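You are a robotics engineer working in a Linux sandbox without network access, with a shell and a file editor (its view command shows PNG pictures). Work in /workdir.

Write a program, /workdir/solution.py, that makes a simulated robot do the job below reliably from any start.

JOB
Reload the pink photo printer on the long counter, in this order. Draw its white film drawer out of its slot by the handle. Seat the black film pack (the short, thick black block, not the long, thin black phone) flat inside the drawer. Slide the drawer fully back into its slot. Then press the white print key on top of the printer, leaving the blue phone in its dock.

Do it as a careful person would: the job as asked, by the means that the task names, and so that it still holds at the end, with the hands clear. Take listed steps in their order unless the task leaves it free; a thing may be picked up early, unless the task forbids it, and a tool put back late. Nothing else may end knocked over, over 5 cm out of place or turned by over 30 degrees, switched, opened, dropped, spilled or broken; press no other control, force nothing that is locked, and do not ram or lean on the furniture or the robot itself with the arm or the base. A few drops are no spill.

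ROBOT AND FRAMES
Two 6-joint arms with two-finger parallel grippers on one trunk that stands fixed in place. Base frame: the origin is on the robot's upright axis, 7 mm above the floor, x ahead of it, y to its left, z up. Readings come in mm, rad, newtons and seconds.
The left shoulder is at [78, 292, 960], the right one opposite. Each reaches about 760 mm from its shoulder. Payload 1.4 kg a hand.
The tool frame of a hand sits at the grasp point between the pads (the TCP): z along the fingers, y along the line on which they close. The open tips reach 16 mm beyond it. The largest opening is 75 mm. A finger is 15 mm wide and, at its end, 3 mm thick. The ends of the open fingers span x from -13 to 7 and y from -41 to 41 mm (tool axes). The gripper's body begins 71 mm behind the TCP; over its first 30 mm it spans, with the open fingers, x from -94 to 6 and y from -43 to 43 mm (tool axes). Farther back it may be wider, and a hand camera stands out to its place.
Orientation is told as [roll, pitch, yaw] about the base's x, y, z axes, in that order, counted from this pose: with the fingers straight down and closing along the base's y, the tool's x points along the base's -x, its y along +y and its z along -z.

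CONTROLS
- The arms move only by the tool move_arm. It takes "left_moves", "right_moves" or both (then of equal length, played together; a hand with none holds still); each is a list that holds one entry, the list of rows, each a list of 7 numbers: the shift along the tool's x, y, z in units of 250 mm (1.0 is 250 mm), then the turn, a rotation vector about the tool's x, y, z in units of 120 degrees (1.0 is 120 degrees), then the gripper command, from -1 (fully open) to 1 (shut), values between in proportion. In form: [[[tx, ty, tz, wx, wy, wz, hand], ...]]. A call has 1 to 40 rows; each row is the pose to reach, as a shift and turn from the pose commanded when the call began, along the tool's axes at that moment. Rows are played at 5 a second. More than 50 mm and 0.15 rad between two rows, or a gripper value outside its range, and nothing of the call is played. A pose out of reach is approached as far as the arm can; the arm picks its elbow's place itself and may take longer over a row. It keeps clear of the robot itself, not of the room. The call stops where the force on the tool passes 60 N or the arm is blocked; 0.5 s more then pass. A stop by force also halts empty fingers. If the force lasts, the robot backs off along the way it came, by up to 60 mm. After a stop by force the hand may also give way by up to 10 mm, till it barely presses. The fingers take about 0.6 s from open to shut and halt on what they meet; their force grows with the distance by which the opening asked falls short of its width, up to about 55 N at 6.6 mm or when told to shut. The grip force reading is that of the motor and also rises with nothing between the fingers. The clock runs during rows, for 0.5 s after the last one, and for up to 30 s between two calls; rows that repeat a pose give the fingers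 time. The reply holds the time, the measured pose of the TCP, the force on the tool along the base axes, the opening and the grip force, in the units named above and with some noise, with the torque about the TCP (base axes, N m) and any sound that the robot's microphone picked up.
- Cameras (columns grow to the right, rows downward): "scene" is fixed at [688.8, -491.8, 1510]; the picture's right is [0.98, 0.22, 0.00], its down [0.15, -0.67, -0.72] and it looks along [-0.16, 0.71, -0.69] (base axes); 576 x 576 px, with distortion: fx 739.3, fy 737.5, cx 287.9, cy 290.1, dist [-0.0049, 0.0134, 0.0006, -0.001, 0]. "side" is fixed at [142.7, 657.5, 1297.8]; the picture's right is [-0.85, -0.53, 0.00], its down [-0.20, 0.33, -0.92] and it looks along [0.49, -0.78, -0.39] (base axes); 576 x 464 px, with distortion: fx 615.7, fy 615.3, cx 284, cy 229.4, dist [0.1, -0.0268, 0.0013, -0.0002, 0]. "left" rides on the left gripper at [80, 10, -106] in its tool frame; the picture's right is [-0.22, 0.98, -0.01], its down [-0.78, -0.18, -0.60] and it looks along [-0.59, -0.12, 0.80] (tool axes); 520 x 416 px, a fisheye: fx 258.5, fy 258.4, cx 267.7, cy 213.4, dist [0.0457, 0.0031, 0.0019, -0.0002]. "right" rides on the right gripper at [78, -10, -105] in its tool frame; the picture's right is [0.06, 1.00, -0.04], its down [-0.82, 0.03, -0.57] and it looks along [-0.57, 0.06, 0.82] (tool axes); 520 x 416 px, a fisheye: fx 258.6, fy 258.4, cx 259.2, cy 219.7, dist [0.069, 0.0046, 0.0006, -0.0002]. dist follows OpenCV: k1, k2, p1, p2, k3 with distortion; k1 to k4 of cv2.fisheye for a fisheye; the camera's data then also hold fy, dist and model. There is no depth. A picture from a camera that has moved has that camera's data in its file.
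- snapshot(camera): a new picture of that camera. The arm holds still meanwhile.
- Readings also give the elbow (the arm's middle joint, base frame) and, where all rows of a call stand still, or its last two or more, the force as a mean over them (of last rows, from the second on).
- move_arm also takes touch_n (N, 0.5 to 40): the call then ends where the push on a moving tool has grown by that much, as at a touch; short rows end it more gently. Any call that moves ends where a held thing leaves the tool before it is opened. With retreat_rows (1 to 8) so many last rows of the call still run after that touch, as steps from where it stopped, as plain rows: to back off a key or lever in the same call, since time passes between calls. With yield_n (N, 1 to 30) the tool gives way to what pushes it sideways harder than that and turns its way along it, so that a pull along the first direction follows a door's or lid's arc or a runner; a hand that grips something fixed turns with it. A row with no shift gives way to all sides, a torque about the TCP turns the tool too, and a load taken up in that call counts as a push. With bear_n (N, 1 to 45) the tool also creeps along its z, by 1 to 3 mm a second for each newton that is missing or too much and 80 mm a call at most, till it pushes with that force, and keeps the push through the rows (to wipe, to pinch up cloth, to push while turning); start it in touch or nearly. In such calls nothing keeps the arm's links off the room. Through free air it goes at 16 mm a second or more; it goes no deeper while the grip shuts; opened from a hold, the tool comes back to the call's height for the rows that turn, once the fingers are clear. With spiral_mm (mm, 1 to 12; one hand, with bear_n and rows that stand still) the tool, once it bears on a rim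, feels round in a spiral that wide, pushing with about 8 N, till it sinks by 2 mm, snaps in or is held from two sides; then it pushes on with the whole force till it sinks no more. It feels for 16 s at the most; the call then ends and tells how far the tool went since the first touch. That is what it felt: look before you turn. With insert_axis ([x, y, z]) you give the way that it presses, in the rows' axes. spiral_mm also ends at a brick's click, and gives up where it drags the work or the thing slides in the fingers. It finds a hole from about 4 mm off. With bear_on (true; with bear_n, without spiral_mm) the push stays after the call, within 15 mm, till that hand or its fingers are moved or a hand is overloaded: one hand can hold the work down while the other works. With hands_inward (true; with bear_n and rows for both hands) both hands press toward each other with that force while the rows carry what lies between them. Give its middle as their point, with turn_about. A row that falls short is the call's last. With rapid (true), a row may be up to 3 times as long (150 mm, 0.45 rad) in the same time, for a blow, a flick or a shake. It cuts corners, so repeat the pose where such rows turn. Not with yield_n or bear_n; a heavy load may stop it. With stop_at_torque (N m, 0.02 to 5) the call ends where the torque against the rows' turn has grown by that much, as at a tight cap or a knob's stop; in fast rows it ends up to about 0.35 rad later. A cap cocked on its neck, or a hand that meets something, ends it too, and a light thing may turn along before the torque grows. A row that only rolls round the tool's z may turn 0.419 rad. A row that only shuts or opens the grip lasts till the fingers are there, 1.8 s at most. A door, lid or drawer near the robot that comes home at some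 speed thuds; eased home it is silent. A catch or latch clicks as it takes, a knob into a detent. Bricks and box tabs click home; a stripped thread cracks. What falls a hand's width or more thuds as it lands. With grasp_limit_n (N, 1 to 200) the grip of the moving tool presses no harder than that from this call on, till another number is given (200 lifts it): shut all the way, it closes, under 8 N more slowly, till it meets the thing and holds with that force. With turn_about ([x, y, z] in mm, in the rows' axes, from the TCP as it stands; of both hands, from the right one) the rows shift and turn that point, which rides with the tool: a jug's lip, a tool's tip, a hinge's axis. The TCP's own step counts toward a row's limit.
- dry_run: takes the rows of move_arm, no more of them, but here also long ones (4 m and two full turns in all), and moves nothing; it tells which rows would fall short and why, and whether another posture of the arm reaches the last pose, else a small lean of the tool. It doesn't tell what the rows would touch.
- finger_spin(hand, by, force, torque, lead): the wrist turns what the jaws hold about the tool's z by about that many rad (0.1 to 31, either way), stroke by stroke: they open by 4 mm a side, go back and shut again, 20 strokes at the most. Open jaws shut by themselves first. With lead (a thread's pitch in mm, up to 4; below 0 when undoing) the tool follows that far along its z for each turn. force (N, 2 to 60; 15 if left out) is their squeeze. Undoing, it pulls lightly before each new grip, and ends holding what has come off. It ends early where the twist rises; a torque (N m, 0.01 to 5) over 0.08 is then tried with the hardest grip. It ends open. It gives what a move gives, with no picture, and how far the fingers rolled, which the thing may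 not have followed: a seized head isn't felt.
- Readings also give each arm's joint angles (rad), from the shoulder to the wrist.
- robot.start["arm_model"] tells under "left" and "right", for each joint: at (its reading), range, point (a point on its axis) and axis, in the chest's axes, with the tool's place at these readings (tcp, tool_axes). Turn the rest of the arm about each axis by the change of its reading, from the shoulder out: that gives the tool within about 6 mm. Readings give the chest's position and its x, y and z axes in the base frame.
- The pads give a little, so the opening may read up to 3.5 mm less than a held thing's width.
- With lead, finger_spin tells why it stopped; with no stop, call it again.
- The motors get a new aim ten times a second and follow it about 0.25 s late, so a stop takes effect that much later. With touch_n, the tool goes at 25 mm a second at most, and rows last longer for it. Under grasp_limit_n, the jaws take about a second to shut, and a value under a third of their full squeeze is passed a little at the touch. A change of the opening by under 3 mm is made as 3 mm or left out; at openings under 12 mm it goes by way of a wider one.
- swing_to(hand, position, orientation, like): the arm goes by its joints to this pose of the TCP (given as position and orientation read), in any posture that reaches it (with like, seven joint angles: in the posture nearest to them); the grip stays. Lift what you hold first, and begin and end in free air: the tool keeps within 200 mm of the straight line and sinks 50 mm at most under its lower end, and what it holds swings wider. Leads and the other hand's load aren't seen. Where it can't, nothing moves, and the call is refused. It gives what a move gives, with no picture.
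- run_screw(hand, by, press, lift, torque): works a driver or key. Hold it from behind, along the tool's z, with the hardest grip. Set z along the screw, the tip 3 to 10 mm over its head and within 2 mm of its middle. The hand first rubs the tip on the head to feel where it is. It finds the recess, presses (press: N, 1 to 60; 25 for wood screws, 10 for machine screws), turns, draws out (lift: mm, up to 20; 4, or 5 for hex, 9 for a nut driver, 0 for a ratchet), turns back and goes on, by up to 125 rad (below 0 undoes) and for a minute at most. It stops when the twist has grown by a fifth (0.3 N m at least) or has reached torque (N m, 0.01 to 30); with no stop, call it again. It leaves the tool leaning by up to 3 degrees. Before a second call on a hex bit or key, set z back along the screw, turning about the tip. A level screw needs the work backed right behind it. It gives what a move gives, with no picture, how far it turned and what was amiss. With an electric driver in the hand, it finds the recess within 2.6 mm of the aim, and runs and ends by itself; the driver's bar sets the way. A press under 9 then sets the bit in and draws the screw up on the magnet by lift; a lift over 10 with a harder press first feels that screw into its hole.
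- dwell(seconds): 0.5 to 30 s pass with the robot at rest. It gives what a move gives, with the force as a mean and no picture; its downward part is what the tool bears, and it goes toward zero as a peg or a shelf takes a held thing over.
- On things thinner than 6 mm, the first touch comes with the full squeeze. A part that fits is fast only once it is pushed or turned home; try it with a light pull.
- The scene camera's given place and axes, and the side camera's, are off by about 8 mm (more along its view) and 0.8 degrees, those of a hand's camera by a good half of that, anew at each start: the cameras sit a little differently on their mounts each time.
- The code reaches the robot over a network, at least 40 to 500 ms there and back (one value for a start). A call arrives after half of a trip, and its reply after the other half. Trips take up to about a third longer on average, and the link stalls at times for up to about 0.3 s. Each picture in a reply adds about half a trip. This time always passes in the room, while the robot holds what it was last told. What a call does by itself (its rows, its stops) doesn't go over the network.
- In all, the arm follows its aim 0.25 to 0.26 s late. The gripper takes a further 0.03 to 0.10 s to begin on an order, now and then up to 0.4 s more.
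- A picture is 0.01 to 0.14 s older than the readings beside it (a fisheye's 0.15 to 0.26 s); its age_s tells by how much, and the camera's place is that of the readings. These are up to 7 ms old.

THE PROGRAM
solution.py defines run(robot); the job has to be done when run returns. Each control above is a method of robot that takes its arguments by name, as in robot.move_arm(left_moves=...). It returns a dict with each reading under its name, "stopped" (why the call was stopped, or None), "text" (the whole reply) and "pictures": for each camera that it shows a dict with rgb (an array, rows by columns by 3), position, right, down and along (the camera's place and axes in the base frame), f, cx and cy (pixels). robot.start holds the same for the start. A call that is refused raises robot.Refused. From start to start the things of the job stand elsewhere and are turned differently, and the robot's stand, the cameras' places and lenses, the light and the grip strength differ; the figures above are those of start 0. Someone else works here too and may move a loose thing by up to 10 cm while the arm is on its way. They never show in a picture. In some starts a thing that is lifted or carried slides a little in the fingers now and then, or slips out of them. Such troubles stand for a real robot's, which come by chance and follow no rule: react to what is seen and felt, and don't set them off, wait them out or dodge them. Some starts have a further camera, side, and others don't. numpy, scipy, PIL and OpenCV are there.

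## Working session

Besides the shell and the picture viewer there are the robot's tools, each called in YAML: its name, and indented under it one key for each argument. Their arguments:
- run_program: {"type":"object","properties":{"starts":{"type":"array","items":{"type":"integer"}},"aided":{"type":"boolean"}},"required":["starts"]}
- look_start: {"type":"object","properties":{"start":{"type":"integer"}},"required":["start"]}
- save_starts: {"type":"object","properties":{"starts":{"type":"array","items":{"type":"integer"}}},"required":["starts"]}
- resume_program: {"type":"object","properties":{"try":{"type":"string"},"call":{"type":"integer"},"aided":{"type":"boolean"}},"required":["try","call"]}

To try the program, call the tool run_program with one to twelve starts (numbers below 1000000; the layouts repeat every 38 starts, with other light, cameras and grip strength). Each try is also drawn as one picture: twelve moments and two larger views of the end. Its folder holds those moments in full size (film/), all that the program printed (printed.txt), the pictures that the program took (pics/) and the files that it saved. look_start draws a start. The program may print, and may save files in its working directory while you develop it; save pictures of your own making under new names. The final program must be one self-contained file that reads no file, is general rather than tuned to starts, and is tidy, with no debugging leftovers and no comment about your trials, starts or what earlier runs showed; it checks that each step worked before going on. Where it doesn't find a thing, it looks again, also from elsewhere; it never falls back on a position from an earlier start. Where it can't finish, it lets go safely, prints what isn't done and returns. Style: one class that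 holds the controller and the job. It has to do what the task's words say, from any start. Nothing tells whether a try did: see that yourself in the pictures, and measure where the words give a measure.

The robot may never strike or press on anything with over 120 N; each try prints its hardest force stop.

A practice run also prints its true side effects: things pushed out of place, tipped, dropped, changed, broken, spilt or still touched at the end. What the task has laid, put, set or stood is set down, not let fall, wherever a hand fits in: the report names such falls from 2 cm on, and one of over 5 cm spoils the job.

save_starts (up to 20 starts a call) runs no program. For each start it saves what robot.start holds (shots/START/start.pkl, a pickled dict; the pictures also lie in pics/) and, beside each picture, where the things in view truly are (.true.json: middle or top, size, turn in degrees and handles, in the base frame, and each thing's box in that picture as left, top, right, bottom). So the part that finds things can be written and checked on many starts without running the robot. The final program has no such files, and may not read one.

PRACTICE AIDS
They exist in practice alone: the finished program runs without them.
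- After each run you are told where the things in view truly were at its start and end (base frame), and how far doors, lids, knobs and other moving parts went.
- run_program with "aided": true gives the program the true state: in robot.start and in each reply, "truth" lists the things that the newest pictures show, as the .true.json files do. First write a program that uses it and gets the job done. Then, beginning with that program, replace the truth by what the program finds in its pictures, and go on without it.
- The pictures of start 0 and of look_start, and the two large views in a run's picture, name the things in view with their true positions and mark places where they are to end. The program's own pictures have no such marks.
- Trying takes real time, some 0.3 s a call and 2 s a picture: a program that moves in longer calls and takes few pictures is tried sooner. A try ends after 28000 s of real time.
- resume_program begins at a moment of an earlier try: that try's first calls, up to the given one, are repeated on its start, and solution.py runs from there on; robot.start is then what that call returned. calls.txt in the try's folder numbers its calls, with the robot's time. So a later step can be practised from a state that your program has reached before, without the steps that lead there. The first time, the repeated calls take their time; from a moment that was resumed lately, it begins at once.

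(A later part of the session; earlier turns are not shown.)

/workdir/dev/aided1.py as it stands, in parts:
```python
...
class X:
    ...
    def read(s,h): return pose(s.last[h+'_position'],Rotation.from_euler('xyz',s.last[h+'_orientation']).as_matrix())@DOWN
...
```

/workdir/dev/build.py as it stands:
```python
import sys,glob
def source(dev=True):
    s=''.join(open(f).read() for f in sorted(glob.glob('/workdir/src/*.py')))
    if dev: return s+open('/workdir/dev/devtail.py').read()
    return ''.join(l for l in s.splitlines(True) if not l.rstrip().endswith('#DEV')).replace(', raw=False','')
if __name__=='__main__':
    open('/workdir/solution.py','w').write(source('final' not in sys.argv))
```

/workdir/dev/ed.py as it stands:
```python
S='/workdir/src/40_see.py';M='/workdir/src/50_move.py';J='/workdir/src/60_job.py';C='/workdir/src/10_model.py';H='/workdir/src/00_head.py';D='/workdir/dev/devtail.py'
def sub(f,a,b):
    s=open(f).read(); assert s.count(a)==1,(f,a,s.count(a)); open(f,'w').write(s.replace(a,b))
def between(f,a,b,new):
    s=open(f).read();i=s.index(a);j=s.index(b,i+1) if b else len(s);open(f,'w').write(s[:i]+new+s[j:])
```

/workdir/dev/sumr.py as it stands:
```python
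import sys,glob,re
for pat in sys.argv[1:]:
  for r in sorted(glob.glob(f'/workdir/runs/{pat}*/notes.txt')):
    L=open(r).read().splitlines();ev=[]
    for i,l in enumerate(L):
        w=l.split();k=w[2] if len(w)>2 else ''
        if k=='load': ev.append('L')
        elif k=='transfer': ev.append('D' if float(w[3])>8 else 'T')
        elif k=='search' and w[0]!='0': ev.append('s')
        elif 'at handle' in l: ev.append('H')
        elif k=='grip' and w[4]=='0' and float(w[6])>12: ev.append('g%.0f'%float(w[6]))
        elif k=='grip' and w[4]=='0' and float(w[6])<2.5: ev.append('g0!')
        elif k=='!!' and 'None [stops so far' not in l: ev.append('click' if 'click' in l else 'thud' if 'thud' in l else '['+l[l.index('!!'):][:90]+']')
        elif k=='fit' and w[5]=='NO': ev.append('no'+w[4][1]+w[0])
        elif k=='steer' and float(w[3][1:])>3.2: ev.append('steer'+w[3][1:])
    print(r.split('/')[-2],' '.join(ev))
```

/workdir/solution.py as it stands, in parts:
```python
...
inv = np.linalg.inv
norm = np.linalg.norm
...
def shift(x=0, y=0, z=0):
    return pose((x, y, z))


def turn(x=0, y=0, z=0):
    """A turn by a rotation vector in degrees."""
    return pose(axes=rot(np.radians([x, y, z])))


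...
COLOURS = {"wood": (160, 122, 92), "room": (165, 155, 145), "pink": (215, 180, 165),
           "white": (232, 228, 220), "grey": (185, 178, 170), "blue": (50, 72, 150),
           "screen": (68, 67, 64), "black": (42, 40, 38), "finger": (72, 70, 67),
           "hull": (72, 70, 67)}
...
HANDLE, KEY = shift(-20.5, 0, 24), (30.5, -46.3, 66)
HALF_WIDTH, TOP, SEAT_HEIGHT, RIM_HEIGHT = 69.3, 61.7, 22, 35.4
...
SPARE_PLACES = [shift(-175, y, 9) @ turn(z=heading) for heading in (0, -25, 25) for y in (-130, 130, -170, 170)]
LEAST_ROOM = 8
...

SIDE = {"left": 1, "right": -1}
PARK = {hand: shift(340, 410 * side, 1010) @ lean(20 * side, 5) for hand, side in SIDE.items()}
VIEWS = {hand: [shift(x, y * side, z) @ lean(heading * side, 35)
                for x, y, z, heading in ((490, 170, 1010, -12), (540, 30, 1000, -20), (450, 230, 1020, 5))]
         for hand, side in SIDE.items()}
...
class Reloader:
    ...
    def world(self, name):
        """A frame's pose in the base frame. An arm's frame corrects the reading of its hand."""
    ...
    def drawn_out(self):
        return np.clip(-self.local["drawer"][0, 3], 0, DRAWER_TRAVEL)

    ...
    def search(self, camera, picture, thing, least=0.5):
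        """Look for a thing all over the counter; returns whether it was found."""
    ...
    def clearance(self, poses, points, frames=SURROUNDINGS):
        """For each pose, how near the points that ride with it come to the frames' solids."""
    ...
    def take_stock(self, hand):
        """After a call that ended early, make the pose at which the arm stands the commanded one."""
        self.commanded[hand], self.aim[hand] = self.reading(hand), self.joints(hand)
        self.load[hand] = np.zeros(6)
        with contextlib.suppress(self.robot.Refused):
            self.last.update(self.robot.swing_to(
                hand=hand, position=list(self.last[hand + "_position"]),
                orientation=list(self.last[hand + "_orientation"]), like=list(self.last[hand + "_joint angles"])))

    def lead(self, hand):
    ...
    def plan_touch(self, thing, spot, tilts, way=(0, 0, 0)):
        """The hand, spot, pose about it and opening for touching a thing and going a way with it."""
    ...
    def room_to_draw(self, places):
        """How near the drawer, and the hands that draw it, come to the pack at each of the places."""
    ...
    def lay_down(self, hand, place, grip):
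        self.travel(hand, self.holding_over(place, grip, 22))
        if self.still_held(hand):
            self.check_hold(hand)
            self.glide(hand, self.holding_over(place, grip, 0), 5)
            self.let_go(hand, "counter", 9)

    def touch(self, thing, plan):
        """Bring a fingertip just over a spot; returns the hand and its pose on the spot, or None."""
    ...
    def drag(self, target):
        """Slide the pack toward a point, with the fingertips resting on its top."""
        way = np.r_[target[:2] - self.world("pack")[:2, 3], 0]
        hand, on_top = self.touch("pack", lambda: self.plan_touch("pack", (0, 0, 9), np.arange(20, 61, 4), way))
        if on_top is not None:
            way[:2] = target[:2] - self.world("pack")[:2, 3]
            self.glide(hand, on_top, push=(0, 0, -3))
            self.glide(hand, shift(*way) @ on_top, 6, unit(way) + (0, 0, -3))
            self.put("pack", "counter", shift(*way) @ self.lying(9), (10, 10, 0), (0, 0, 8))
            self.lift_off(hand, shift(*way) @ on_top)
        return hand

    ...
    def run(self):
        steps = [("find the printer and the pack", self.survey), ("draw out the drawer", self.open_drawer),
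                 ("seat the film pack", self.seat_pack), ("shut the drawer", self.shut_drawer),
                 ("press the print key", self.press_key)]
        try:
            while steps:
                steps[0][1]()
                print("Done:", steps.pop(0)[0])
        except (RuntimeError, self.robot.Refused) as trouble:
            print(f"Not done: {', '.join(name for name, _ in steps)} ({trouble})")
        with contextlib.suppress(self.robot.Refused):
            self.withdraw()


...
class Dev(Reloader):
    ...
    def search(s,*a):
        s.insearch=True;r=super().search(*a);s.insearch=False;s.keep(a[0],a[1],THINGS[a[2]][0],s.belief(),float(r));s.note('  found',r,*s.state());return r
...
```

```bash
cd /workdir/dev; python3 sumr.py 051; cd ..; for f in runs/051*/notes.txt; do echo "$(dirname $f) $(grep ' touch ' $f | tail -1 | cut -d' ' -f4-) $(grep 's key ' $f | cut -d' ' -f4- | sed 's/heard: //g' | tr '\n' ';')"; done; cd dev; python3 build.py final; cd ..; wc solution.py; awk 'length>110{print FILENAME": "FNR": "length}' solution.py; grep -n "note\|DEV\|raw\|self.dev" solution.py; python3 -m pyflakes solution.py 2>&1 | head
```

```text
051_start153 T g64 [!! move_arm stopped in row 5 (left hand): the held thing left the tool; the commanded pose] T g64 H L g64 H click
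051_start155 noe0 T g63 H L g63 H click
051_start156 T g63 H L g63 H click
051_start158 noe0 noi0 T noa8 s H L g63 H thud click
051_start166 s s H L g63 H thud click
051_start167 H L noa38 noa39 noa40 s s L g63 H H thud click
051_start88 T noa10 noa11 noa12 s s s T g63 noa30 H L g64 [!! move_arm stopped in row 5 (left hand): the held thing left the tool; the commanded pose] L g64 H thud click
051_start90 s s H L g63 H click
runs/051_start153 0.63 right 62.0 1 [-0.12 0.54 0.82] ;2.5 [0.38 0.63 -0.35] ;4.5 [0.10 1.1 -1.7] ;7 [-0.07 0.15 -3.4] click;10 [-2.6 0.84 -7.3] click;14 [-3.5 0.58 -11.0] click;
runs/051_start155 0.59 left 54.0 1 [-0.15 -0.16 -0.37] ;2.5 [-0.68 -0.21 -2.5] click;4.5 [-1.1 -0.00 -4.0] click;7 [-1.2 -0.70 -4.4] click;
runs/051_start156 1.9 right 70.0 1 [-0.34 1.1 0.18] ;2.5 [-0.44 -0.49 -2.1] click;4.5 [-1.3 0.56 -3.8] click;7 [-1.6 0.75 -4.9] click;
runs/051_start158 1.0 right 64.0 1 [0.78 0.46 1.5] ;2.5 [0.36 0.07 0.32] ;4.5 [-0.24 0.20 -1.0] ;7 [-0.95 0.63 -5.1] click;10 [-2.0 1.2 -7.0] click;14 [-2.6 2.0 -9.5] click;
runs/051_start166 3.6 left 72.0 1 [0.11 -0.21 -0.58] ;2.5 [-0.07 0.08 -2.9] ;4.5 [-0.60 0.07 -4.5] click;7 [-1.9 -0.37 -6.9] click;10 [-2.3 0.10 -10.6] click;
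runs/051_start167 0.81 left 48.0 1 [-1.3 -1.0 0.35] ;2.5 [0.09 -0.55 -0.82] ;4.5 [-0.93 -1.3 -3.0] ;7 [-1.3 -0.14 -5.0] click;10 [-1.9 1.0 -7.7] click;14 [-4.1 -1.6 -11.3] click;
runs/051_start88 0.59 right 54.0 1 [0.21 0.90 0.85] ;2.5 [1.2 1.0 0.41] ;4.5 [1.3 -0.45 -0.94] ;7 [-0.84 1.1 -2.0] ;10 [-2.1 0.73 -4.9] ;14 [-3.7 -0.30 -8.2] ;18 [-4.6 0.12 -11.5] click;22 [-4.8 -0.13 -14.0] click;
runs/051_start90 4.1 left 74.0 1 [-1.4 -0.73 -2.0] ;2.5 [-1.0 -0.91 -3.0] ;4.5 [-1.5 -1.3 -4.6] ;7 [-2.2 -1.5 -7.1] ;10 [-3.5 -2.3 -10.8] ;14 [-5.1 -3.5 -13.6] click;18 [-6.1 -5.0 -15.9] click;22 [-5.9 -4.5 -15.9] click;
 1304  8244 69449 solution.py
solution.py: 177: 112
solution.py: 397: 111
solution.py: 497: 115
solution.py: 702: 111
solution.py: 736: 114
solution.py: 796: 112
solution.py: 939: 111
solution.py: 1072: 112
solution.py: 1090: 116
solution.py: 1265: 111
solution.py: 1284: 114
1:"""Reload the photo printer: open its drawer, seat the film pack, shut the drawer, press PRINT.
3:The program keeps a tree of frames (counter, printer, drawer, pack, hands, cameras) with one
126:# The drawer's frame is the same when shut; the pack's lies in its middle, x along its length.
139:    ("drawer", "white", box((-1, 4), (-48, 48), (9.3, 35.4))),
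140:    ("drawer", "white", box((4, 115), (45, 48), (9.3, 35.4))),
141:    ("drawer", "white", box((4, 115), (-48, -45), (9.3, 35.4))),
142:    ("drawer", "white", box((112, 115), (-45, 45), (9.3, 35.4))),
143:    ("drawer", "white", box((4, 112), (-45, 45), (9.3, 13))),
144:    ("drawer", "white", box((-23.8, -18.6), (-27.3, 27.3), (21.3, 26.5))),
145:    ("drawer", "white", box((-20, -1), (26.6, 31.8), (21.3, 26.5))),
146:    ("drawer", "white", box((-20, -1), (-31.8, -26.6), (21.3, 26.5))),
163:THINGS = {"printer": (("printer", "drawer"), 66, range(-30, 31, 10)),
180:SURROUNDINGS = ("counter", "printer", "drawer", "pack")
182:# In the drawer's frame: the pack lying flat, and leaning on the walls from inside and outside.
218:        self.drawer_force, self.needs_steadying = 1.5, False
266:        for name, parent in (("printer", "counter"), ("drawer", "printer"), ("pack", "counter")):
294:    def drawn_out(self):
295:        return np.clip(-self.local["drawer"][0, 3], 0, DRAWER_TRAVEL)
297:    def expect_drawer(self, drawn_out, mm):
298:        self.put("drawer", "printer", self.world("printer") @ shift(-drawn_out), (mm, 0, 0), 0)
347:        # The pack's edges are faint in the drawer's shade, and below a side that mirrors the counter.
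350:        faint = (owner[solid] == "pack") & (mirrored | (owner[plus] == "drawer") | (owner[minus] == "drawer"))
533:        """Whether the pack is inside the drawer and hides neither its rims nor any of the printer."""
539:        black = shades("drawer", box(range(32, 90, 8), range(-14, 15, 7), [SEAT_HEIGHT + 9]), 65)
540:        rim = min(shades("drawer", box([1.5], across, [RIM_HEIGHT]), 20, (1.5, 0, 0)),
541:                  shades("drawer", box(along, (-46.5, 46.5), [RIM_HEIGHT]), 12, (0, 1.5, 0))) - black
543:        # A raised edge shows as a dark patch on the drawer's back wall or on the printer's face.
544:        behind = [shades("drawer", box([112], across, [RIM_HEIGHT - 2]), (10, 85), (0, 0, 1.5)),
548:        present = rim > 0.6 or self.lettering(camera, picture, "drawer", places) > 0.2
557:        if thing == "pack" and self.drawn_out() > 80:
558:            starts.append((self.world("drawer") @ SEATED, (5, 7, 0), (0, 0, 8)))
559:            starts += [(self.world("drawer") @ T, (10, 10, 3), (5, 5, 10)) for T in LEANING]
576:        if self.fit(camera, picture, ("printer", "drawer"), 0.58):
579:        self.doubt("drawer", (45, 0, 0))
580:        if self.fit(camera, picture, ("printer", "drawer"), 0.58):
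870:        """The hand for the drawer, and its pose on the handle in the drawer's frame."""
920:            room = np.minimum(self.clearance(poses[fair], points, ("printer", "drawer")),
937:        """The pack's pose in the open part of the drawer, its far end raised by pitch degrees."""
938:        middle = 2 + self.drawn_out() / 2
939:        return self.world("drawer") @ shift(middle - 46, 0, SEAT_HEIGHT - 9) @ turn(y=-pitch) @ shift(46, 0, 9)
945:        self.expect_drawer(DRAWER_TRAVEL - 1, 0)
957:    def plan_transfer(self, places, drawbacks):
961:        drawbacks = drawbacks + [gap(pack, place)[0] / 150 for place in places]
963:            there = self.grip_costs(hand, places, grips, OPEN) + drawbacks[:, None]
970:    def room_to_draw(self, places):
971:        """How near the drawer, and the hands that draw it, come to the pack at each of the places."""
983:    def pack_on_drawer(self):
985:        return self.drawn_out() > 60 and abs(x) < 54 and abs(y) < 45
1082:        if self.pack_on_drawer() or "pack" not in self.look(camera):
1086:        """Whether the pack has left its place and is now seen where the drawer would meet it."""
1090:        if any(self.search(*view, "pack") for view in views) and self.room_to_draw(self.world("pack")) < LEAST_ROOM:
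1096:        """Shift the pack till it is out of the drawer's way and can be loaded; returns that plan."""
1100:            room = self.room_to_draw([pack, *places]) + 100 * (self.drawn_out() > 100)
1102:            if room[0] >= LEAST_ROOM and loading[0] < costs.min() + 3 or self.pack_on_drawer():
1112:    def lower_into_drawer(self, hand, grip, pitch):
1125:        self.let_go(hand, "drawer", SEAT_HEIGHT, 72)
1128:        """Look into the drawer from above and tell whether the pack lies flat in it."""
1138:            return self.world("drawer") @ grip @ shift(z=-distance)
1157:        self.doubt("drawer", (3, 0, 0))
1160:        """The printer's pose in the room, while a hand pushes the drawer inward."""
1173:        self.expect_drawer(self.drawn_out() - moved, 3)
1174:        # Whatever part of the way the drawer did not slide, the printer did.
1176:        share[[self.span("printer").start, self.span("drawer").start]] = moved / 2, -moved / 2
1184:    def stroke_drawer(self, hand, target, within, stood):
1188:            rest = self.drawn_out() - target
1189:            # The last bit is a stroke of its own, which eases the drawer against its stop.
1191:            lag, slid = self.haul(hand, np.sign(rest) * stroke, self.drawer_force, stood)
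1192:            if abs(self.drawn_out() - target) < within or not self.holds_handle(hand):
1195:            self.drawer_force = np.clip(self.drawer_force + 0.5 * lag, 1, 13)
1196:            self.needs_steadying |= abs(slid) > SLIDE_LIMIT or self.drawer_force > 4.5
1201:    def slide_drawer(self, target, within):
1202:        """Take the handle and move the drawer toward the target; a stiff one takes both hands."""
1205:        onward = self.world("printer")[:3, 0] * np.sign(self.drawn_out() - target)
1214:            slid = self.stroke_drawer(hand, target, within, stood)
1224:    def open_drawer(self):
1226:            if self.drawn_out() > DRAWER_TRAVEL - 4.5 - 0.3 * attempt:
1231:            self.slide_drawer(DRAWER_TRAVEL, 2.7)
1232:        raise RuntimeError(f"the drawer comes out by only {self.drawn_out():.0f} mm")
1237:            if self.drawn_out() < DRAWER_TRAVEL - 7:
1238:                self.open_drawer()
1240:            # A pack that leans in the drawer is nudged first, and taken anew only if that fails.
1241:            nudged = self.pack_on_drawer() and not nudged
1247:                    self.lower_into_drawer(hand, grip, pitch)
1248:            if self.pack_on_drawer() and self.seated(hand):
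1249:                self.put("pack", "drawer", self.seat(), 0, 0)
1252:        raise RuntimeError("the pack won't go into the drawer")
1254:    def shut_drawer(self):
1256:            if self.drawn_out() < 1.3 + 0.25 * attempt:
1258:            self.slide_drawer(0, 0.8)
1259:        raise RuntimeError(f"the drawer stays {self.drawn_out():.0f} mm out")
1280:    def withdraw(self):
1290:        steps = [("find the printer and the pack", self.survey), ("draw out the drawer", self.open_drawer),
1291:                 ("seat the film pack", self.seat_pack), ("shut the drawer", self.shut_drawer),
1300:            self.withdraw()
python3.13: No module named pyflakes
```

```bash
cd /workdir; awk 'length>110{print FNR": "$0}' solution.py; python3 - <<'E'
import ast,re
s=open('/workdir/solution.py').read();t=ast.parse(s)
names=[]
for n in ast.walk(t):
    if isinstance(n,ast.FunctionDef): names.append(n.name)
for n in t.body:
    if isinstance(n,ast.Assign):
        names+=[x.id for g in n.targets for x in ast.walk(g) if isinstance(x,ast.Name)]
print('unused:',[n for n in names if len(re.findall(r'\b%s\b'%n,s))<2])
print(re.findall(r'.*(?:self\.note|#DEV|\braw\b|self\.dev\b|open\(|pickle).*',s))
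E
```

```text
177: SPARE_PLACES = [shift(-175, y, 9) @ turn(z=heading) for heading in (0, -25, 25) for y in (-130, 130, -170, 170)]
397:         return np.maximum(light + 1.5 * tint - 0.7 * stray, 0) / (0.35 + 0.6 * norm(edges["contrast"], axis=1))
497:                 cv2.fillConvexPoly(view, cv2.convexHull((shape - low).round().astype(np.int32)), COLOURS[solid[1]])
702:             nearest = np.minimum(nearest, norm(np.maximum(beyond, 0), axis=-1) + np.minimum(beyond.max(-1), 0))
736:                 orientation=list(self.last[hand + "_orientation"]), like=list(self.last[hand + "_joint angles"])))
796:             wanted = np.min([self.clearance(T, points, frames) + 0.25 * norm(poses[:, :3, 3] - T[:3, 3], axis=1)
939:         return self.world("drawer") @ shift(middle - 46, 0, SEAT_HEIGHT - 9) @ turn(y=-pitch) @ shift(46, 0, 9)
1072:         hand, on_top = self.touch("pack", lambda: self.plan_touch("pack", (0, 0, 9), np.arange(20, 61, 4), way))
1090:         if any(self.search(*view, "pack") for view in views) and self.room_to_draw(self.world("pack")) < LEAST_ROOM:
1265:             hand, on_key = self.touch("printer", lambda: self.plan_touch("printer", KEY, np.arange(42, 77, 2)))
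1284:                 self.lay_down(hand, self.world("printer") @ SPARE_PLACES[hand == "left"], inv(self.local["pack"]))
unused: ['__init__']
[]
```

```bash
cd /workdir/dev && cp -r ../src ../src_bak4 && python3 - <<'E'
from ed import *
sub(C,'SPARE_PLACES = [shift(-175, y, 9) @ turn(z=heading) for heading in (0, -25, 25) for y in (-130, 130, -170, 170)]',
 'SPARE_PLACES = [shift(-175, y, 9) @ turn(z=heading)\n                for heading in (0, -25, 25) for y in (-130, 130, -170, 170)]')
sub(S,'''        return np.maximum(light + 1.5 * tint - 0.7 * stray, 0) / (0.35 + 0.6 * norm(edges["contrast"], axis=1))''',
'''        expected = 0.35 + 0.6 * norm(edges["contrast"], axis=1)
        return np.maximum(light + 1.5 * tint - 0.7 * stray, 0) / expected''')
sub(S,'''                cv2.fillConvexPoly(view, cv2.convexHull((shape - low).round().astype(np.int32)), COLOURS[solid[1]])''',
'''                polygon = cv2.convexHull((shape - low).round().astype(np.int32))
                cv2.fillConvexPoly(view, polygon, COLOURS[solid[1]])''')
sub(M,'''            nearest = np.minimum(nearest, norm(np.maximum(beyond, 0), axis=-1) + np.minimum(beyond.max(-1), 0))''',
'''            distance = norm(np.maximum(beyond, 0), axis=-1) + np.minimum(beyond.max(-1), 0)
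            nearest = np.minimum(nearest, distance)''')
sub(M,'''                hand=hand, position=list(self.last[hand + "_position"]),
                orientation=list(self.last[hand + "_orientation"]), like=list(self.last[hand + "_joint angles"])))''',
'''                hand=hand, position=list(self.last[hand + "_position"]),
                orientation=list(self.last[hand + "_orientation"]),
                like=list(self.last[hand + "_joint angles"])))''')
sub(M,'''            wanted = np.min([self.clearance(T, points, frames) + 0.25 * norm(poses[:, :3, 3] - T[:3, 3], axis=1)''',
'''            wanted = np.min([self.clearance(T, points, frames) + 0.25 * norm((poses - T)[:, :3, 3], axis=1)''')
sub(J,'''        middle = 2 + self.drawn_out() / 2
        return self.world("drawer") @ shift(middle - 46, 0, SEAT_HEIGHT - 9) @ turn(y=-pitch) @ shift(46, 0, 9)''',
'''        flat, near_edge = shift(2 + self.drawn_out() / 2, 0, SEAT_HEIGHT), shift(-46, 0, -9)
        return self.world("drawer") @ flat @ near_edge @ turn(y=-pitch) @ inv(near_edge)''')
sub(J,'''        way = np.r_[target[:2] - self.world("pack")[:2, 3], 0]
        hand, on_top = self.touch("pack", lambda: self.plan_touch("pack", (0, 0, 9), np.arange(20, 61, 4), way))''',
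'''        way = np.r_[target[:2] - self.world("pack")[:2, 3], 0]
        hand, on_top = self.touch("pack", lambda: self.plan_touch("pack", (0, 0, 9), DRAG_TILTS, way))''')
sub(J,'self.plan_touch("printer", KEY, np.arange(42, 77, 2))','self.plan_touch("printer", KEY, KEY_TILTS)')
sub(C,'SIDE = {"left": 1, "right": -1}\n','SIDE = {"left": 1, "right": -1}\n# Degrees off straight down at which the fingertips may drag the pack and press the key.\nDRAG_TILTS, KEY_TILTS = np.arange(20, 61, 4), np.arange(42, 77, 2)\n')
sub(J,'''        if any(self.search(*view, "pack") for view in views) and self.room_to_draw(self.world("pack")) < LEAST_ROOM:
''','''        found = any(self.search(*view, "pack") for view in views)
        if found and self.room_to_draw(self.world("pack")) < LEAST_ROOM:
''')
sub(J,'''                self.lay_down(hand, self.world("printer") @ SPARE_PLACES[hand == "left"], inv(self.local["pack"]))''',
'''                place = self.world("printer") @ SPARE_PLACES[hand == "left"]
                self.lay_down(hand, place, inv(self.local["pack"]))''')
sub(J,'except (RuntimeError, self.robot.Refused) as trouble:','except (RuntimeError, ValueError, cv2.error, self.robot.Refused) as trouble:')
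E
python3 build.py final; cd ..; awk 'length>110{print FNR": "$0}' solution.py; python3 -c "import solution"; grep -n "#" solution.py | cut -c1-150; sed -n 108,120p solution.py; sed -n 218,228p solution.py
```

```text
117:# Rough colours; only the contrast between neighbours is used.
122:# Rows turn relative RGB steps into brightness and two weighted hues.
125:# The printer's frame lies on the counter under the middle of the slot, x pointing inward.
126:# The drawer's frame is the same when shut; the pack's lies in its middle, x along its length.
149:# To the hand that holds it, the pack shows one black end; its top mirrors the light wall.
152:# Cross-sections of a finger in tool axes: z, its span in x, its span in y from the pad's face.
155:# The rest of the hand only hides things: its edges are not fitted.
162:# What is searched for: its frames, the height at which its top view is matched, its headings.
171:# The openings that are read with the pack, and nothing but the pack, between the fingers.
176:# In the printer's frame: bare counter for laying the pack down, and the places of other gear.
183:# In the drawer's frame: the pack lying flat, and leaning on the walls from inside and outside.
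190:# Degrees off straight down at which the fingertips may drag the pack and press the key.
198:# How far each joint trails its aim by friction (rad), and its stiffness (N mm / rad).
201:# How far an arm bends without its readings showing it (mm / N).
205:# An arm counts as blocked if a joint is held farther than this from its aim (rad).
224:    # ---------------------------------------------------------------- what is where
303:    # ---------------------------------------------------------------- seeing
350:        # The pack's edges are faint in the drawer's shade, and below a side that mirrors the counter.
394:        # Shading can weaken or reverse a small step in brightness, but hardly one in hue.
445:            # Points of one edge share their errors, so a long edge counts for little more than a short one.
548:        # A raised edge shows as a dark patch on the drawer's back wall or on the printer's face.
619:    # ---------------------------------------------------------------- the arms
755:        # The push changes little by little, for a sudden change makes the fingertips jab.
832:    # ---------------------------------------------------------------- finding things
874:    # ---------------------------------------------------------------- planning
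878:        # Beside a hand that steadies the printer, it has to come more from its own side.
899:            # Very flat fingers would come down on the printer's edge before their tips arrive.
988:    # ---------------------------------------------------------------- the pack
1054:        # An arm's error changes with its posture, so the plan is made once more from close by.
1122:            # Tilting the pack while it is high keeps the arm from stretching out fully.
1142:    # ---------------------------------------------------------------- the steps of the job
1182:        # Whatever part of the way the drawer did not slide, the printer did.
1197:            # The last bit is a stroke of its own, which eases the drawer against its stop.
1248:            # A pack that leans in the drawer is nudged first, and taken anew only if that fails.
        v = y * scale + 2 * k[3] * x * y + k[2] * (r + 2 * y * y)
    return np.stack([picture["f"] * u + picture["cx"], picture["fy"] * v + picture["cy"]], -1)


def sample(image, pixels):
    """Bilinear values at a 2-D array of pixels."""
    return cv2.remap(image, pixels.astype(np.float32), None, cv2.INTER_LINEAR)


# Rough colours; only the contrast between neighbours is used.
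COLOURS = {"wood": (160, 122, 92), "room": (165, 155, 145), "pink": (215, 180, 165),
           "white": (232, 228, 220), "grey": (185, 178, 170), "blue": (50, 72, 150),
           "screen": (68, 67, 64), "black": (42, 40, 38), "finger": (72, 70, 67),
        self.load = {hand: np.zeros(6) for hand in HANDS}
        self.opening = dict.fromkeys(HANDS, OPEN)
        self.heard, self.caught = "", None
        self.drawer_force, self.needs_steadying = 1.5, False
        self.start_frames()

    # ---------------------------------------------------------------- what is where

    def world(self, name):
        """A frame's pose in the base frame. An arm's frame corrects the reading of its hand."""
        if name is None:
```

run_program:
  starts: [20,21,22,23,24,25,26,27,28,29]

```text
start 20: the program ran to its end; ended at 406 s after 223 calls; force stops 0; side effects: none; picture: runs/052_start20/film.png
truly, at the start (base frame, mm): film drawer middle [779.0, 51.0, 820.0], slid to 0.0 (shut 0.0, open 110.0); film pack middle [652.0, -185.0, 812.0], turned -10.0 degrees; film drawer top [783.0, 51.0, 816.0], turned -88.0 degrees; photo printer print key middle [757.0, 4.0, 866.0], slid to -0.0 (shut 0.0, open 3.0)
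truly, at the end (base frame, mm): film drawer middle [784.0, 50.0, 820.0], slid to 0.0 (shut 0.0, open 110.0); film pack middle [784.0, 50.0, 825.0], turned -91.0 degrees; film drawer top [788.0, 50.0, 816.0], turned -91.0 degrees; photo printer print key middle [760.0, 4.0, 866.0], slid to -0.0 (shut 0.0, open 3.0); trip form middle [576.0, 463.0, 803.0], its own corners [[642.0, 574.0, 803.0], [495.0, 563.0, 803.0], [510.0, 353.0, 803.0], [658.0, 364.0, 803.0]], 100% lying open; card pouch middle [576.0, -497.0, 803.0], turned 92.0 degrees; mobile phone middle [595.0, -385.0, 807.0], turned 77.0 degrees; card pouch middle [581.0, -627.0, 803.0], turned 92.0 degrees; paper stack middle [586.0, 724.0, 808.0], turned -3.0 degrees
truly, parts that move: film drawer slides from 0 (shut) to 110 (open) mm: 0 at the start, 0 to 110 on the way, 0 at the end; photo printer print key slides from 0 (shut) to 3 (open) mm: -0 at the start, -0 to 2.2 on the way, -0 at the end; second counter top drawer slides from 0 (shut) to 448 (open) mm: 0 at the start, 0 to 0 on the way, 0 at the end; printer bed slides from -50 (shut) to 65 (open) mm: 0 at the start, 0 to 0 on the way, 0 at the end; print head slides from -65 (shut) to 80 (open) mm: 0 at the start, 0 to 0 on the way, 0 at the end; printer gantry slides from 0 (shut) to 66 (open) mm: 0.1 at the start, 0.1 to 0.1 on the way, 0.1 at the end; filament printer switch slides from 0 (shut) to 12 (open) mm: 0 at the start, 0 to 0 on the way, 0 at the end
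Done: find the printer and the pack
Done: draw out the drawer
Done: seat the film pack
Done: shut the drawer
Done: press the print key

start 21: the program ran to its end; ended at 234 s after 137 calls; force stops 0; side effects: none; picture: runs/052_start21/film.png
truly, at the start (base frame, mm): film drawer middle [812.0, 99.0, 810.0], slid to 0.0 (shut 0.0, open 110.0); film pack middle [648.0, -79.0, 802.0], turned -11.0 degrees; photo printer print key middle [789.0, 53.0, 856.0], slid to -0.0 (shut 0.0, open 3.0); mobile phone middle [617.0, -321.0, 797.0], turned 80.0 degrees
truly, at the end (base frame, mm): film drawer middle [813.0, 100.0, 810.0], slid to 0.0 (shut 0.0, open 110.0); film pack middle [812.0, 101.0, 815.0], turned -90.0 degrees; film drawer top [817.0, 100.0, 806.0], turned -90.0 degrees; photo printer print key middle [789.0, 54.0, 856.0], slid to -0.0 (shut 0.0, open 3.0); mobile phone middle [617.0, -321.0, 797.0], turned 80.0 degrees; card pouch middle [630.0, -459.0, 793.0], turned 94.0 degrees; trip form middle [618.0, 516.0, 793.0], its own corners [[687.0, 625.0, 793.0], [539.0, 617.0, 793.0], [550.0, 408.0, 793.0], [698.0, 415.0, 793.0]], 100% lying open; card pouch middle [647.0, -614.0, 793.0], turned 69.0 degrees
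truly, parts that move: film drawer slides from 0 (shut) to 110 (open) mm: 0 at the start, 0 to 110 on the way, 0 at the end; photo printer print key slides from 0 (shut) to 3 (open) mm: -0 at the start, -0 to 3 on the way, -0 at the end; second counter top drawer slides from 0 (shut) to 448 (open) mm: 59.7 at the start, 59.7 to 59.7 on the way, 59.7 at the end
Done: find the printer and the pack
Done: draw out the drawer
Done: seat the film pack
Done: shut the drawer
Done: press the print key

start 22: the program ran to its end; ended at 138 s after 101 calls; force stops 0; side effects: none; picture: runs/052_start22/film.png
truly, at the start (base frame, mm): film drawer middle [774.0, -43.0, 827.0], slid to 0.0 (shut 0.0, open 110.0); film pack middle [560.0, -244.0, 819.0], turned 94.0 degrees; film drawer top [777.0, -43.0, 823.0], turned -93.0 degrees; photo printer print key middle [748.0, -87.0, 873.0], slid to -0.0 (shut 0.0, open 3.0); mobile phone middle [550.0, -445.0, 814.0], turned 100.0 degrees; trip form middle [605.0, 385.0, 810.0], its own corners [[680.0, 490.0, 810.0], [532.0, 491.0, 810.0], [530.0, 281.0, 810.0], [678.0, 280.0, 810.0]], 100% lying open; card pouch middle [525.0, -572.0, 810.0], turned 87.0 degrees; second counter top drawer middle [694.0, -279.0, 619.0], slid to 0.0 (shut 0.0, open 448.0); paper stack middle [637.0, 644.0, 816.0], turned -8.0 degrees; card pouch middle [519.0, -702.0, 810.0], turned 87.0 degrees; printer bed middle [785.0, -528.0, 870.0], slid to 0.0 (shut -50.0, open 65.0)
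truly, at the end (base frame, mm): film drawer middle [774.0, -43.0, 827.0], slid to 0.0 (shut 0.0, open 110.0); film pack middle [778.0, -43.0, 832.0], turned 87.0 degrees; photo printer print key middle [748.0, -88.0, 873.0], slid to -0.0 (shut 0.0, open 3.0); mobile phone middle [550.0, -445.0, 814.0], turned 100.0 degrees; card pouch middle [525.0, -572.0, 810.0], turned 87.0 degrees; trip form middle [605.0, 385.0, 810.0], its own corners [[680.0, 490.0, 810.0], [532.0, 491.0, 810.0], [530.0, 281.0, 810.0], [678.0, 280.0, 810.0]], 100% lying open; card pouch middle [519.0, -702.0, 810.0], turned 87.0 degrees; paper stack middle [637.0, 644.0, 816.0], turned -8.0 degrees
truly, parts that move: film drawer slides from 0 (shut) to 110 (open) mm: 0 at the start, 0 to 110 on the way, 0 at the end; photo printer print key slides from 0 (shut) to 3 (open) mm: -0 at the start, -0 to 3 on the way, -0 at the end; second counter top drawer slides from 0 (shut) to 448 (open) mm: 0 at the start, 0 to 0 on the way, 0 at the end; printer bed slides from -50 (shut) to 65 (open) mm: 0 at the start, 0 to 0 on the way, 0 at the end; print head slides from -65 (shut) to 80 (open) mm: 0 at the start, 0 to 0 on the way, 0 at the end; printer gantry slides from 0 (shut) to 66 (open) mm: 0.1 at the start, 0.1 to 0.1 on the way, 0.1 at the end
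Done: find the printer and the pack
Done: draw out the drawer
Done: seat the film pack
Done: shut the drawer
Done: press the print key

start 23: the program ran to its end; ended at 297 s after 209 calls; force stops 0; side effects: none; picture: runs/052_start23/film.png
truly, at the start (base frame, mm): film drawer middle [771.0, 72.0, 827.0], slid to 0.0 (shut 0.0, open 110.0); film pack middle [539.0, 62.0, 818.0], turned -61.0 degrees; film drawer top [775.0, 72.0, 822.0], turned -89.0 degrees; photo printer print key middle [748.0, 26.0, 873.0], slid to -0.0 (shut 0.0, open 3.0); mobile phone middle [580.0, -343.0, 814.0], turned 136.0 degrees; card pouch middle [558.0, -472.0, 810.0], turned 91.0 degrees; trip form middle [575.0, 488.0, 810.0], its own corners [[643.0, 597.0, 810.0], [495.0, 589.0, 810.0], [507.0, 379.0, 810.0], [655.0, 388.0, 810.0]], 100% lying open; card pouch middle [561.0, -602.0, 810.0], turned 91.0 degrees; filament printer switch middle [724.0, -584.0, 860.0], slid to 0.0 (shut 0.0, open 12.0); printer bed middle [815.0, -412.0, 870.0], slid to 0.0 (shut -50.0, open 65.0); second counter top drawer middle [708.0, -169.0, 618.0], slid to 0.0 (shut 0.0, open 448.0); charging pad middle [836.0, 337.0, 816.0], turned -101.0 degrees
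truly, at the end (base frame, mm): film drawer middle [773.0, 72.0, 827.0], slid to 0.0 (shut 0.0, open 110.0); film pack middle [774.0, 72.0, 831.0], turned -92.0 degrees; photo printer print key middle [748.0, 27.0, 873.0], slid to -0.0 (shut 0.0, open 3.0); card pouch middle [558.0, -472.0, 810.0], turned 91.0 degrees; trip form middle [575.0, 488.0, 810.0], its own corners [[643.0, 597.0, 810.0], [495.0, 589.0, 810.0], [507.0, 379.0, 810.0], [655.0, 388.0, 810.0]], 100% lying open; mobile phone middle [580.0, -343.0, 814.0], turned 136.0 degrees; card pouch middle [561.0, -602.0, 810.0], turned 91.0 degrees
truly, parts that move: film drawer slides from 0 (shut) to 110 (open) mm: 0 at the start, 0 to 110 on the way, 0 at the end; photo printer print key slides from 0 (shut) to 3 (open) mm: -0 at the start, -0 to 3 on the way, -0 at the end; filament printer switch slides from 0 (shut) to 12 (open) mm: 0 at the start, 0 to 0 on the way, 0 at the end; printer bed slides from -50 (shut) to 65 (open) mm: 0 at the start, 0 to 0 on the way, 0 at the end; second counter top drawer slides from 0 (shut) to 448 (open) mm: 0 at the start, 0 to 0 on the way, 0 at the end; printer gantry slides from 0 (shut) to 66 (open) mm: 0.1 at the start, 0.1 to 0.1 on the way, 0.1 at the end; print head slides from -65 (shut) to 80 (open) mm: 0 at the start, 0 to 0 on the way, 0 at the end
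Done: find the printer and the pack
Done: draw out the drawer
Done: seat the film pack
Done: shut the drawer
Done: press the print key

start 24: the program ran to its end; ended at 201 s after 113 calls; force stops 0; side effects: none; picture: runs/052_start24/film.png
truly, at the start (base frame, mm): film drawer middle [766.0, 56.0, 810.0], slid to 0.0 (shut 0.0, open 110.0); film pack middle [543.0, -103.0, 802.0], turned 88.0 degrees; film drawer top [770.0, 57.0, 806.0], turned -89.0 degrees; photo printer print key middle [744.0, 10.0, 856.0], slid to -0.0 (shut 0.0, open 3.0)
truly, at the end (base frame, mm): film drawer middle [767.0, 57.0, 810.0], slid to 0.0 (shut 0.0, open 110.0); film pack middle [772.0, 57.0, 815.0], turned 90.0 degrees; photo printer print key middle [744.0, 11.0, 856.0], slid to -0.0 (shut 0.0, open 3.0); trip form middle [563.0, 469.0, 793.0], its own corners [[630.0, 579.0, 793.0], [482.0, 569.0, 793.0], [497.0, 359.0, 793.0], [645.0, 370.0, 793.0]], 100% lying open; mobile phone middle [580.0, -363.0, 797.0], turned 85.0 degrees; card pouch middle [561.0, -491.0, 793.0], turned 92.0 degrees; card pouch middle [566.0, -621.0, 793.0], turned 92.0 degrees; paper stack middle [574.0, 730.0, 799.0], turned -3.0 degrees
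truly, parts that move: film drawer slides from 0 (shut) to 110 (open) mm: 0 at the start, 0 to 110 on the way, 0 at the end; photo printer print key slides from 0 (shut) to 3 (open) mm: -0 at the start, -0 to 3 on the way, -0 at the end; printer bed slides from -50 (shut) to 65 (open) mm: 0 at the start, 0 to 0 on the way, 0 at the end; second counter top drawer slides from 0 (shut) to 448 (open) mm: 0 at the start, 0 to 0 on the way, 0 at the end
Done: find the printer and the pack
Done: draw out the drawer
Done: seat the film pack
Done: shut the drawer
Done: press the print key

start 25: the program ran to its end; ended at 174 s after 125 calls; force stops 0; side effects: none; picture: runs/052_start25/film.png
truly, at the start (base frame, mm): film drawer middle [779.0, 74.0, 809.0], slid to 0.0 (shut 0.0, open 110.0); film pack middle [524.0, 67.0, 801.0], turned -108.0 degrees; film drawer top [783.0, 74.0, 805.0], turned -86.0 degrees; photo printer print key middle [759.0, 26.0, 855.0], slid to -0.0 (shut 0.0, open 3.0)
truly, at the end (base frame, mm): film drawer middle [780.0, 74.0, 809.0], slid to 0.0 (shut 0.0, open 110.0); film pack middle [784.0, 74.0, 814.0], turned -87.0 degrees; photo printer print key middle [760.0, 26.0, 855.0], slid to -0.0 (shut 0.0, open 3.0); trip form middle [558.0, 477.0, 792.0], its own corners [[619.0, 590.0, 792.0], [472.0, 572.0, 792.0], [497.0, 364.0, 792.0], [644.0, 381.0, 792.0]], 100% lying open; mobile phone middle [608.0, -364.0, 796.0], turned 53.0 degrees; card pouch middle [600.0, -483.0, 792.0], turned 95.0 degrees; card pouch middle [611.0, -613.0, 792.0], turned 95.0 degrees; paper stack middle [556.0, 737.0, 797.0], turned 0.0 degrees
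truly, parts that move: film drawer slides from 0 (shut) to 110 (open) mm: 0 at the start, 0 to 110 on the way, 0 at the end; photo printer print key slides from 0 (shut) to 3 (open) mm: -0 at the start, -0 to 3 on the way, -0 at the end; second counter top drawer slides from 0 (shut) to 448 (open) mm: 0 at the start, 0 to 0 on the way, 0 at the end
Done: find the printer and the pack
Done: draw out the drawer
Done: seat the film pack
Done: shut the drawer
Done: press the print key

start 26: the program ran to its end; ended at 376 s after 245 calls; force stops 0; side effects: none; picture: runs/052_start26/film.png
truly, at the start (base frame, mm): film drawer middle [772.0, 90.0, 816.0], slid to 0.0 (shut 0.0, open 110.0); film pack middle [521.0, 89.0, 808.0], turned -15.0 degrees; photo printer print key middle [750.0, 44.0, 863.0], slid to -0.0 (shut 0.0, open 3.0)
truly, at the end (base frame, mm): film drawer middle [781.0, 86.0, 816.0], slid to 0.0 (shut 0.0, open 110.0); film pack middle [783.0, 87.0, 821.0], turned 86.0 degrees; film drawer top [785.0, 86.0, 812.0], turned -94.0 degrees; photo printer print key middle [755.0, 42.0, 863.0], slid to -0.0 (shut 0.0, open 3.0); card pouch middle [561.0, -455.0, 800.0], turned 91.0 degrees; mobile phone middle [582.0, -327.0, 804.0], turned 89.0 degrees; trip form middle [575.0, 506.0, 800.0], its own corners [[643.0, 615.0, 799.0], [495.0, 606.0, 800.0], [508.0, 396.0, 799.0], [655.0, 405.0, 800.0]], 100% lying open; card pouch middle [564.0, -585.0, 800.0], turned 91.0 degrees
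truly, parts that move: film drawer slides from 0 (shut) to 110 (open) mm: 0 at the start, 0 to 110 on the way, 0 at the end; photo printer print key slides from 0 (shut) to 3 (open) mm: -0 at the start, -0 to 3 on the way, -0 at the end; printer bed slides from -50 (shut) to 65 (open) mm: 0 at the start, 0 to 0 on the way, 0 at the end; second counter top drawer slides from 0 (shut) to 448 (open) mm: 0 at the start, 0 to 0 on the way, 0 at the end; print head slides from -65 (shut) to 80 (open) mm: 0 at the start, 0 to 0 on the way, 0 at the end; printer gantry slides from 0 (shut) to 66 (open) mm: 0.1 at the start, 0.1 to 0.1 on the way, 0.1 at the end
Done: find the printer and the pack
Done: draw out the drawer
Done: seat the film pack
Done: shut the drawer
Done: press the print key

start 27: the program ran to its end; ended at 220 s after 120 calls; force stops 0; side effects: none; picture: runs/052_start27/film.png
truly, at the start (base frame, mm): film drawer middle [752.0, 62.0, 814.0], slid to 0.0 (shut 0.0, open 110.0); film pack middle [499.0, -180.0, 805.0], turned -37.0 degrees; photo printer print key middle [728.0, 16.0, 860.0], slid to -0.0 (shut 0.0, open 3.0); mobile phone middle [549.0, -349.0, 801.0], turned 64.0 degrees
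truly, at the end (base frame, mm): film drawer middle [753.0, 62.0, 814.0], slid to 0.0 (shut 0.0, open 110.0); film pack middle [759.0, 60.0, 818.0], turned -92.0 degrees; film drawer top [757.0, 62.0, 809.0], turned -91.0 degrees; photo printer print key middle [729.0, 17.0, 860.0], slid to -0.0 (shut 0.0, open 3.0); card pouch middle [527.0, -478.0, 797.0], turned 90.0 degrees; mobile phone middle [549.0, -349.0, 801.0], turned 64.0 degrees; trip form middle [565.0, 482.0, 797.0], its own corners [[636.0, 590.0, 797.0], [488.0, 585.0, 797.0], [495.0, 375.0, 797.0], [643.0, 380.0, 797.0]], 100% lying open; card pouch middle [527.0, -608.0, 797.0], turned 90.0 degrees
truly, parts that move: film drawer slides from 0 (shut) to 110 (open) mm: 0 at the start, 0 to 110 on the way, 0 at the end; photo printer print key slides from 0 (shut) to 3 (open) mm: -0 at the start, -0 to 3 on the way, -0 at the end; printer bed slides from -50 (shut) to 65 (open) mm: 0 at the start, 0 to 0 on the way, 0 at the end; print head slides from -65 (shut) to 80 (open) mm: 0 at the start, 0 to 0 on the way, 0 at the end; printer gantry slides from 0 (shut) to 66 (open) mm: 0.1 at the start, 0.1 to 0.1 on the way, 0.1 at the end; second counter top drawer slides from 0 (shut) to 448 (open) mm: 0 at the start, 0 to 0 on the way, 0 at the end; filament printer switch slides from 0 (shut) to 12 (open) mm: 0 at the start, 0 to 0 on the way, 0 at the end
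Done: find the printer and the pack
Done: draw out the drawer
Done: seat the film pack
Done: shut the drawer
Done: press the print key

start 28: the program ran to its end; ended at 240 s after 153 calls; force stops 0; side effects: none; picture: runs/052_start28/film.png
truly, at the start (base frame, mm): film drawer middle [756.0, -51.0, 821.0], slid to 0.0 (shut 0.0, open 110.0); film pack middle [499.0, -82.0, 813.0], turned 66.0 degrees; photo printer print key middle [733.0, -97.0, 868.0], slid to -0.0 (shut 0.0, open 3.0); trip form middle [565.0, 367.0, 805.0], its own corners [[634.0, 475.0, 804.0], [487.0, 469.0, 805.0], [496.0, 259.0, 804.0], [644.0, 265.0, 805.0]], 100% lying open
truly, at the end (base frame, mm): film drawer middle [757.0, -52.0, 821.0], slid to 0.0 (shut 0.0, open 110.0); film pack middle [757.0, -52.0, 826.0], turned 90.0 degrees; photo printer print key middle [733.0, -97.0, 868.0], slid to -0.0 (shut 0.0, open 3.0); mobile phone middle [555.0, -474.0, 809.0], turned 69.0 degrees; trip form middle [565.0, 367.0, 805.0], its own corners [[634.0, 475.0, 804.0], [487.0, 469.0, 805.0], [496.0, 259.0, 804.0], [644.0, 265.0, 805.0]], 100% lying open; card pouch middle [537.0, -644.0, 805.0], turned 44.0 degrees; paper stack middle [593.0, 632.0, 810.0], turned -41.0 degrees; card pouch middle [522.0, -740.0, 805.0], turned 73.0 degrees
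truly, parts that move: film drawer slides from 0 (shut) to 110 (open) mm: 0 at the start, 0 to 110 on the way, 0 at the end; photo printer print key slides from 0 (shut) to 3 (open) mm: -0 at the start, -0 to 3 on the way, -0 at the end; second counter top drawer slides from 0 (shut) to 448 (open) mm: 46.4 at the start, 46.4 to 46.4 on the way, 46.4 at the end; laminator switch slides from 0 (shut) to 12 (open) mm: 0 at the start, 0 to 0 on the way, 0 at the end
Done: find the printer and the pack
Done: draw out the drawer
Done: seat the film pack
Done: shut the drawer
Done: press the print key

start 29: the program ran to its end; ended at 523 s after 278 calls; force stops 0; side effects: none; picture: runs/052_start29/film.png
truly, at the start (base frame, mm): film drawer middle [761.0, -83.0, 818.0], slid to 0.0 (shut 0.0, open 110.0); film pack middle [527.0, -177.0, 809.0], turned -3.0 degrees; photo printer print key middle [733.0, -126.0, 864.0], slid to -0.0 (shut 0.0, open 3.0); trip form middle [618.0, 354.0, 801.0], its own corners [[699.0, 454.0, 801.0], [551.0, 464.0, 801.0], [537.0, 255.0, 801.0], [685.0, 245.0, 801.0]], 100% lying open; mobile phone middle [519.0, -480.0, 805.0], turned 121.0 degrees
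truly, at the end (base frame, mm): film drawer middle [762.0, -94.0, 818.0], slid to 0.0 (shut 0.0, open 110.0); film pack middle [764.0, -94.0, 822.0], turned -98.0 degrees; photo printer print key middle [732.0, -136.0, 864.0], slid to -0.0 (shut 0.0, open 3.0); mobile phone middle [519.0, -480.0, 805.0], turned 121.0 degrees; card pouch middle [483.0, -597.0, 801.0], turned 84.0 degrees; trip form middle [618.0, 354.0, 801.0], its own corners [[699.0, 454.0, 801.0], [551.0, 464.0, 801.0], [537.0, 255.0, 801.0], [685.0, 245.0, 801.0]], 100% lying open; card pouch middle [470.0, -726.0, 801.0], turned 84.0 degrees; paper stack middle [664.0, 611.0, 807.0], turned -11.0 degrees
truly, parts that move: film drawer slides from 0 (shut) to 110 (open) mm: 0 at the start, 0 to 110 on the way, 0 at the end; photo printer print key slides from 0 (shut) to 3 (open) mm: -0 at the start, -0 to 3 on the way, -0 at the end; second counter top drawer slides from 0 (shut) to 448 (open) mm: 0 at the start, 0 to 0 on the way, 0 at the end; printer bed slides from -50 (shut) to 65 (open) mm: 0 at the start, 0 to 0 on the way, 0 at the end; laminator switch slides from 0 (shut) to 12 (open) mm: 0 at the start, 0 to 0 on the way, 0 at the end; filament printer switch slides from 0 (shut) to 12 (open) mm: 0 at the start, 0 to 0 on the way, 0 at the end; printer gantry slides from 0 (shut) to 66 (open) mm: 0.1 at the start, 0.1 to 0.1 on the way, 0.1 at the end; print head slides from -65 (shut) to 80 (open) mm: 0 at the start, 0 to 0 on the way, 0 at the end
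Done: find the printer and the pack
Done: draw out the drawer
Done: seat the film pack
Done: shut the drawer
Done: press the print key
```

```bash
cd /workdir; cp solution.py final_052.py; cmp solution.py runs/052_start29/solution.py && echo same; for s in 20 21 22 23 24 25 26 27 28 29; do echo "$s: $(grep -v 'move_arm$\|snapshot$' runs/052_start$s/calls.txt | cut -c1-120 | tr '\n' ';')"; done; ls runs/052_start29/pics | grep png | tr '\n' ' ' | sed 's/.png//g'
```

```text
same
20: 
21: 
22: 
23: 
24: 
25: 
26: 
27: 
28: 63 102.5 s swing_to;64 103.5 s swing_to;
29: 
000_left 000_right 000_scene 000_side 002_right 005_left 009_scene 010_right 011_right 013_right 017_scene 019_scene 020_right 025_right 026_scene 027_scene 028_scene 029_side 032_right 037_right 046_right 051_right 056_left 058_left 061_left 065_scene 066_right 067_right 070_right 073_right 079_scene 081_scene 082_right 084_scene 085_right 087_scene 088_right 090_scene 091_right 093_scene 094_right 096_scene 097_right 099_scene 100_right 102_scene 103_right 105_scene 106_right 108_scene 109_right 111_scene 112_right 114_scene 115_right 117_scene 118_right 124_scene 125_right 128_right 129_scene 133_left 135_left 138_left 142_scene 143_right 144_right 146_right 150_scene 152_scene 153_right 160_right 164_right 167_right 170_right 176_right 180_right 182_right 185_right 188_right 193_right 197_left 199_left 201_left 205_right 207_right 211_scene 213_scene 214_right 216_scene 217_right 219_scene 220_right 222_scene 223_right 225_scene 226_right 228_scene 229_right 234_scene 235_right 238_right 241_left 243_left 249_left 251_left 254_right 257_right 262_scene 264_scene 265_right 267_scene 268_right 270_scene 271_right 273_scene 274_right 276_scene 277_right 279_scene 280_right 282_scene 283_right 289_right 293_right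 295_right 297_right 
```

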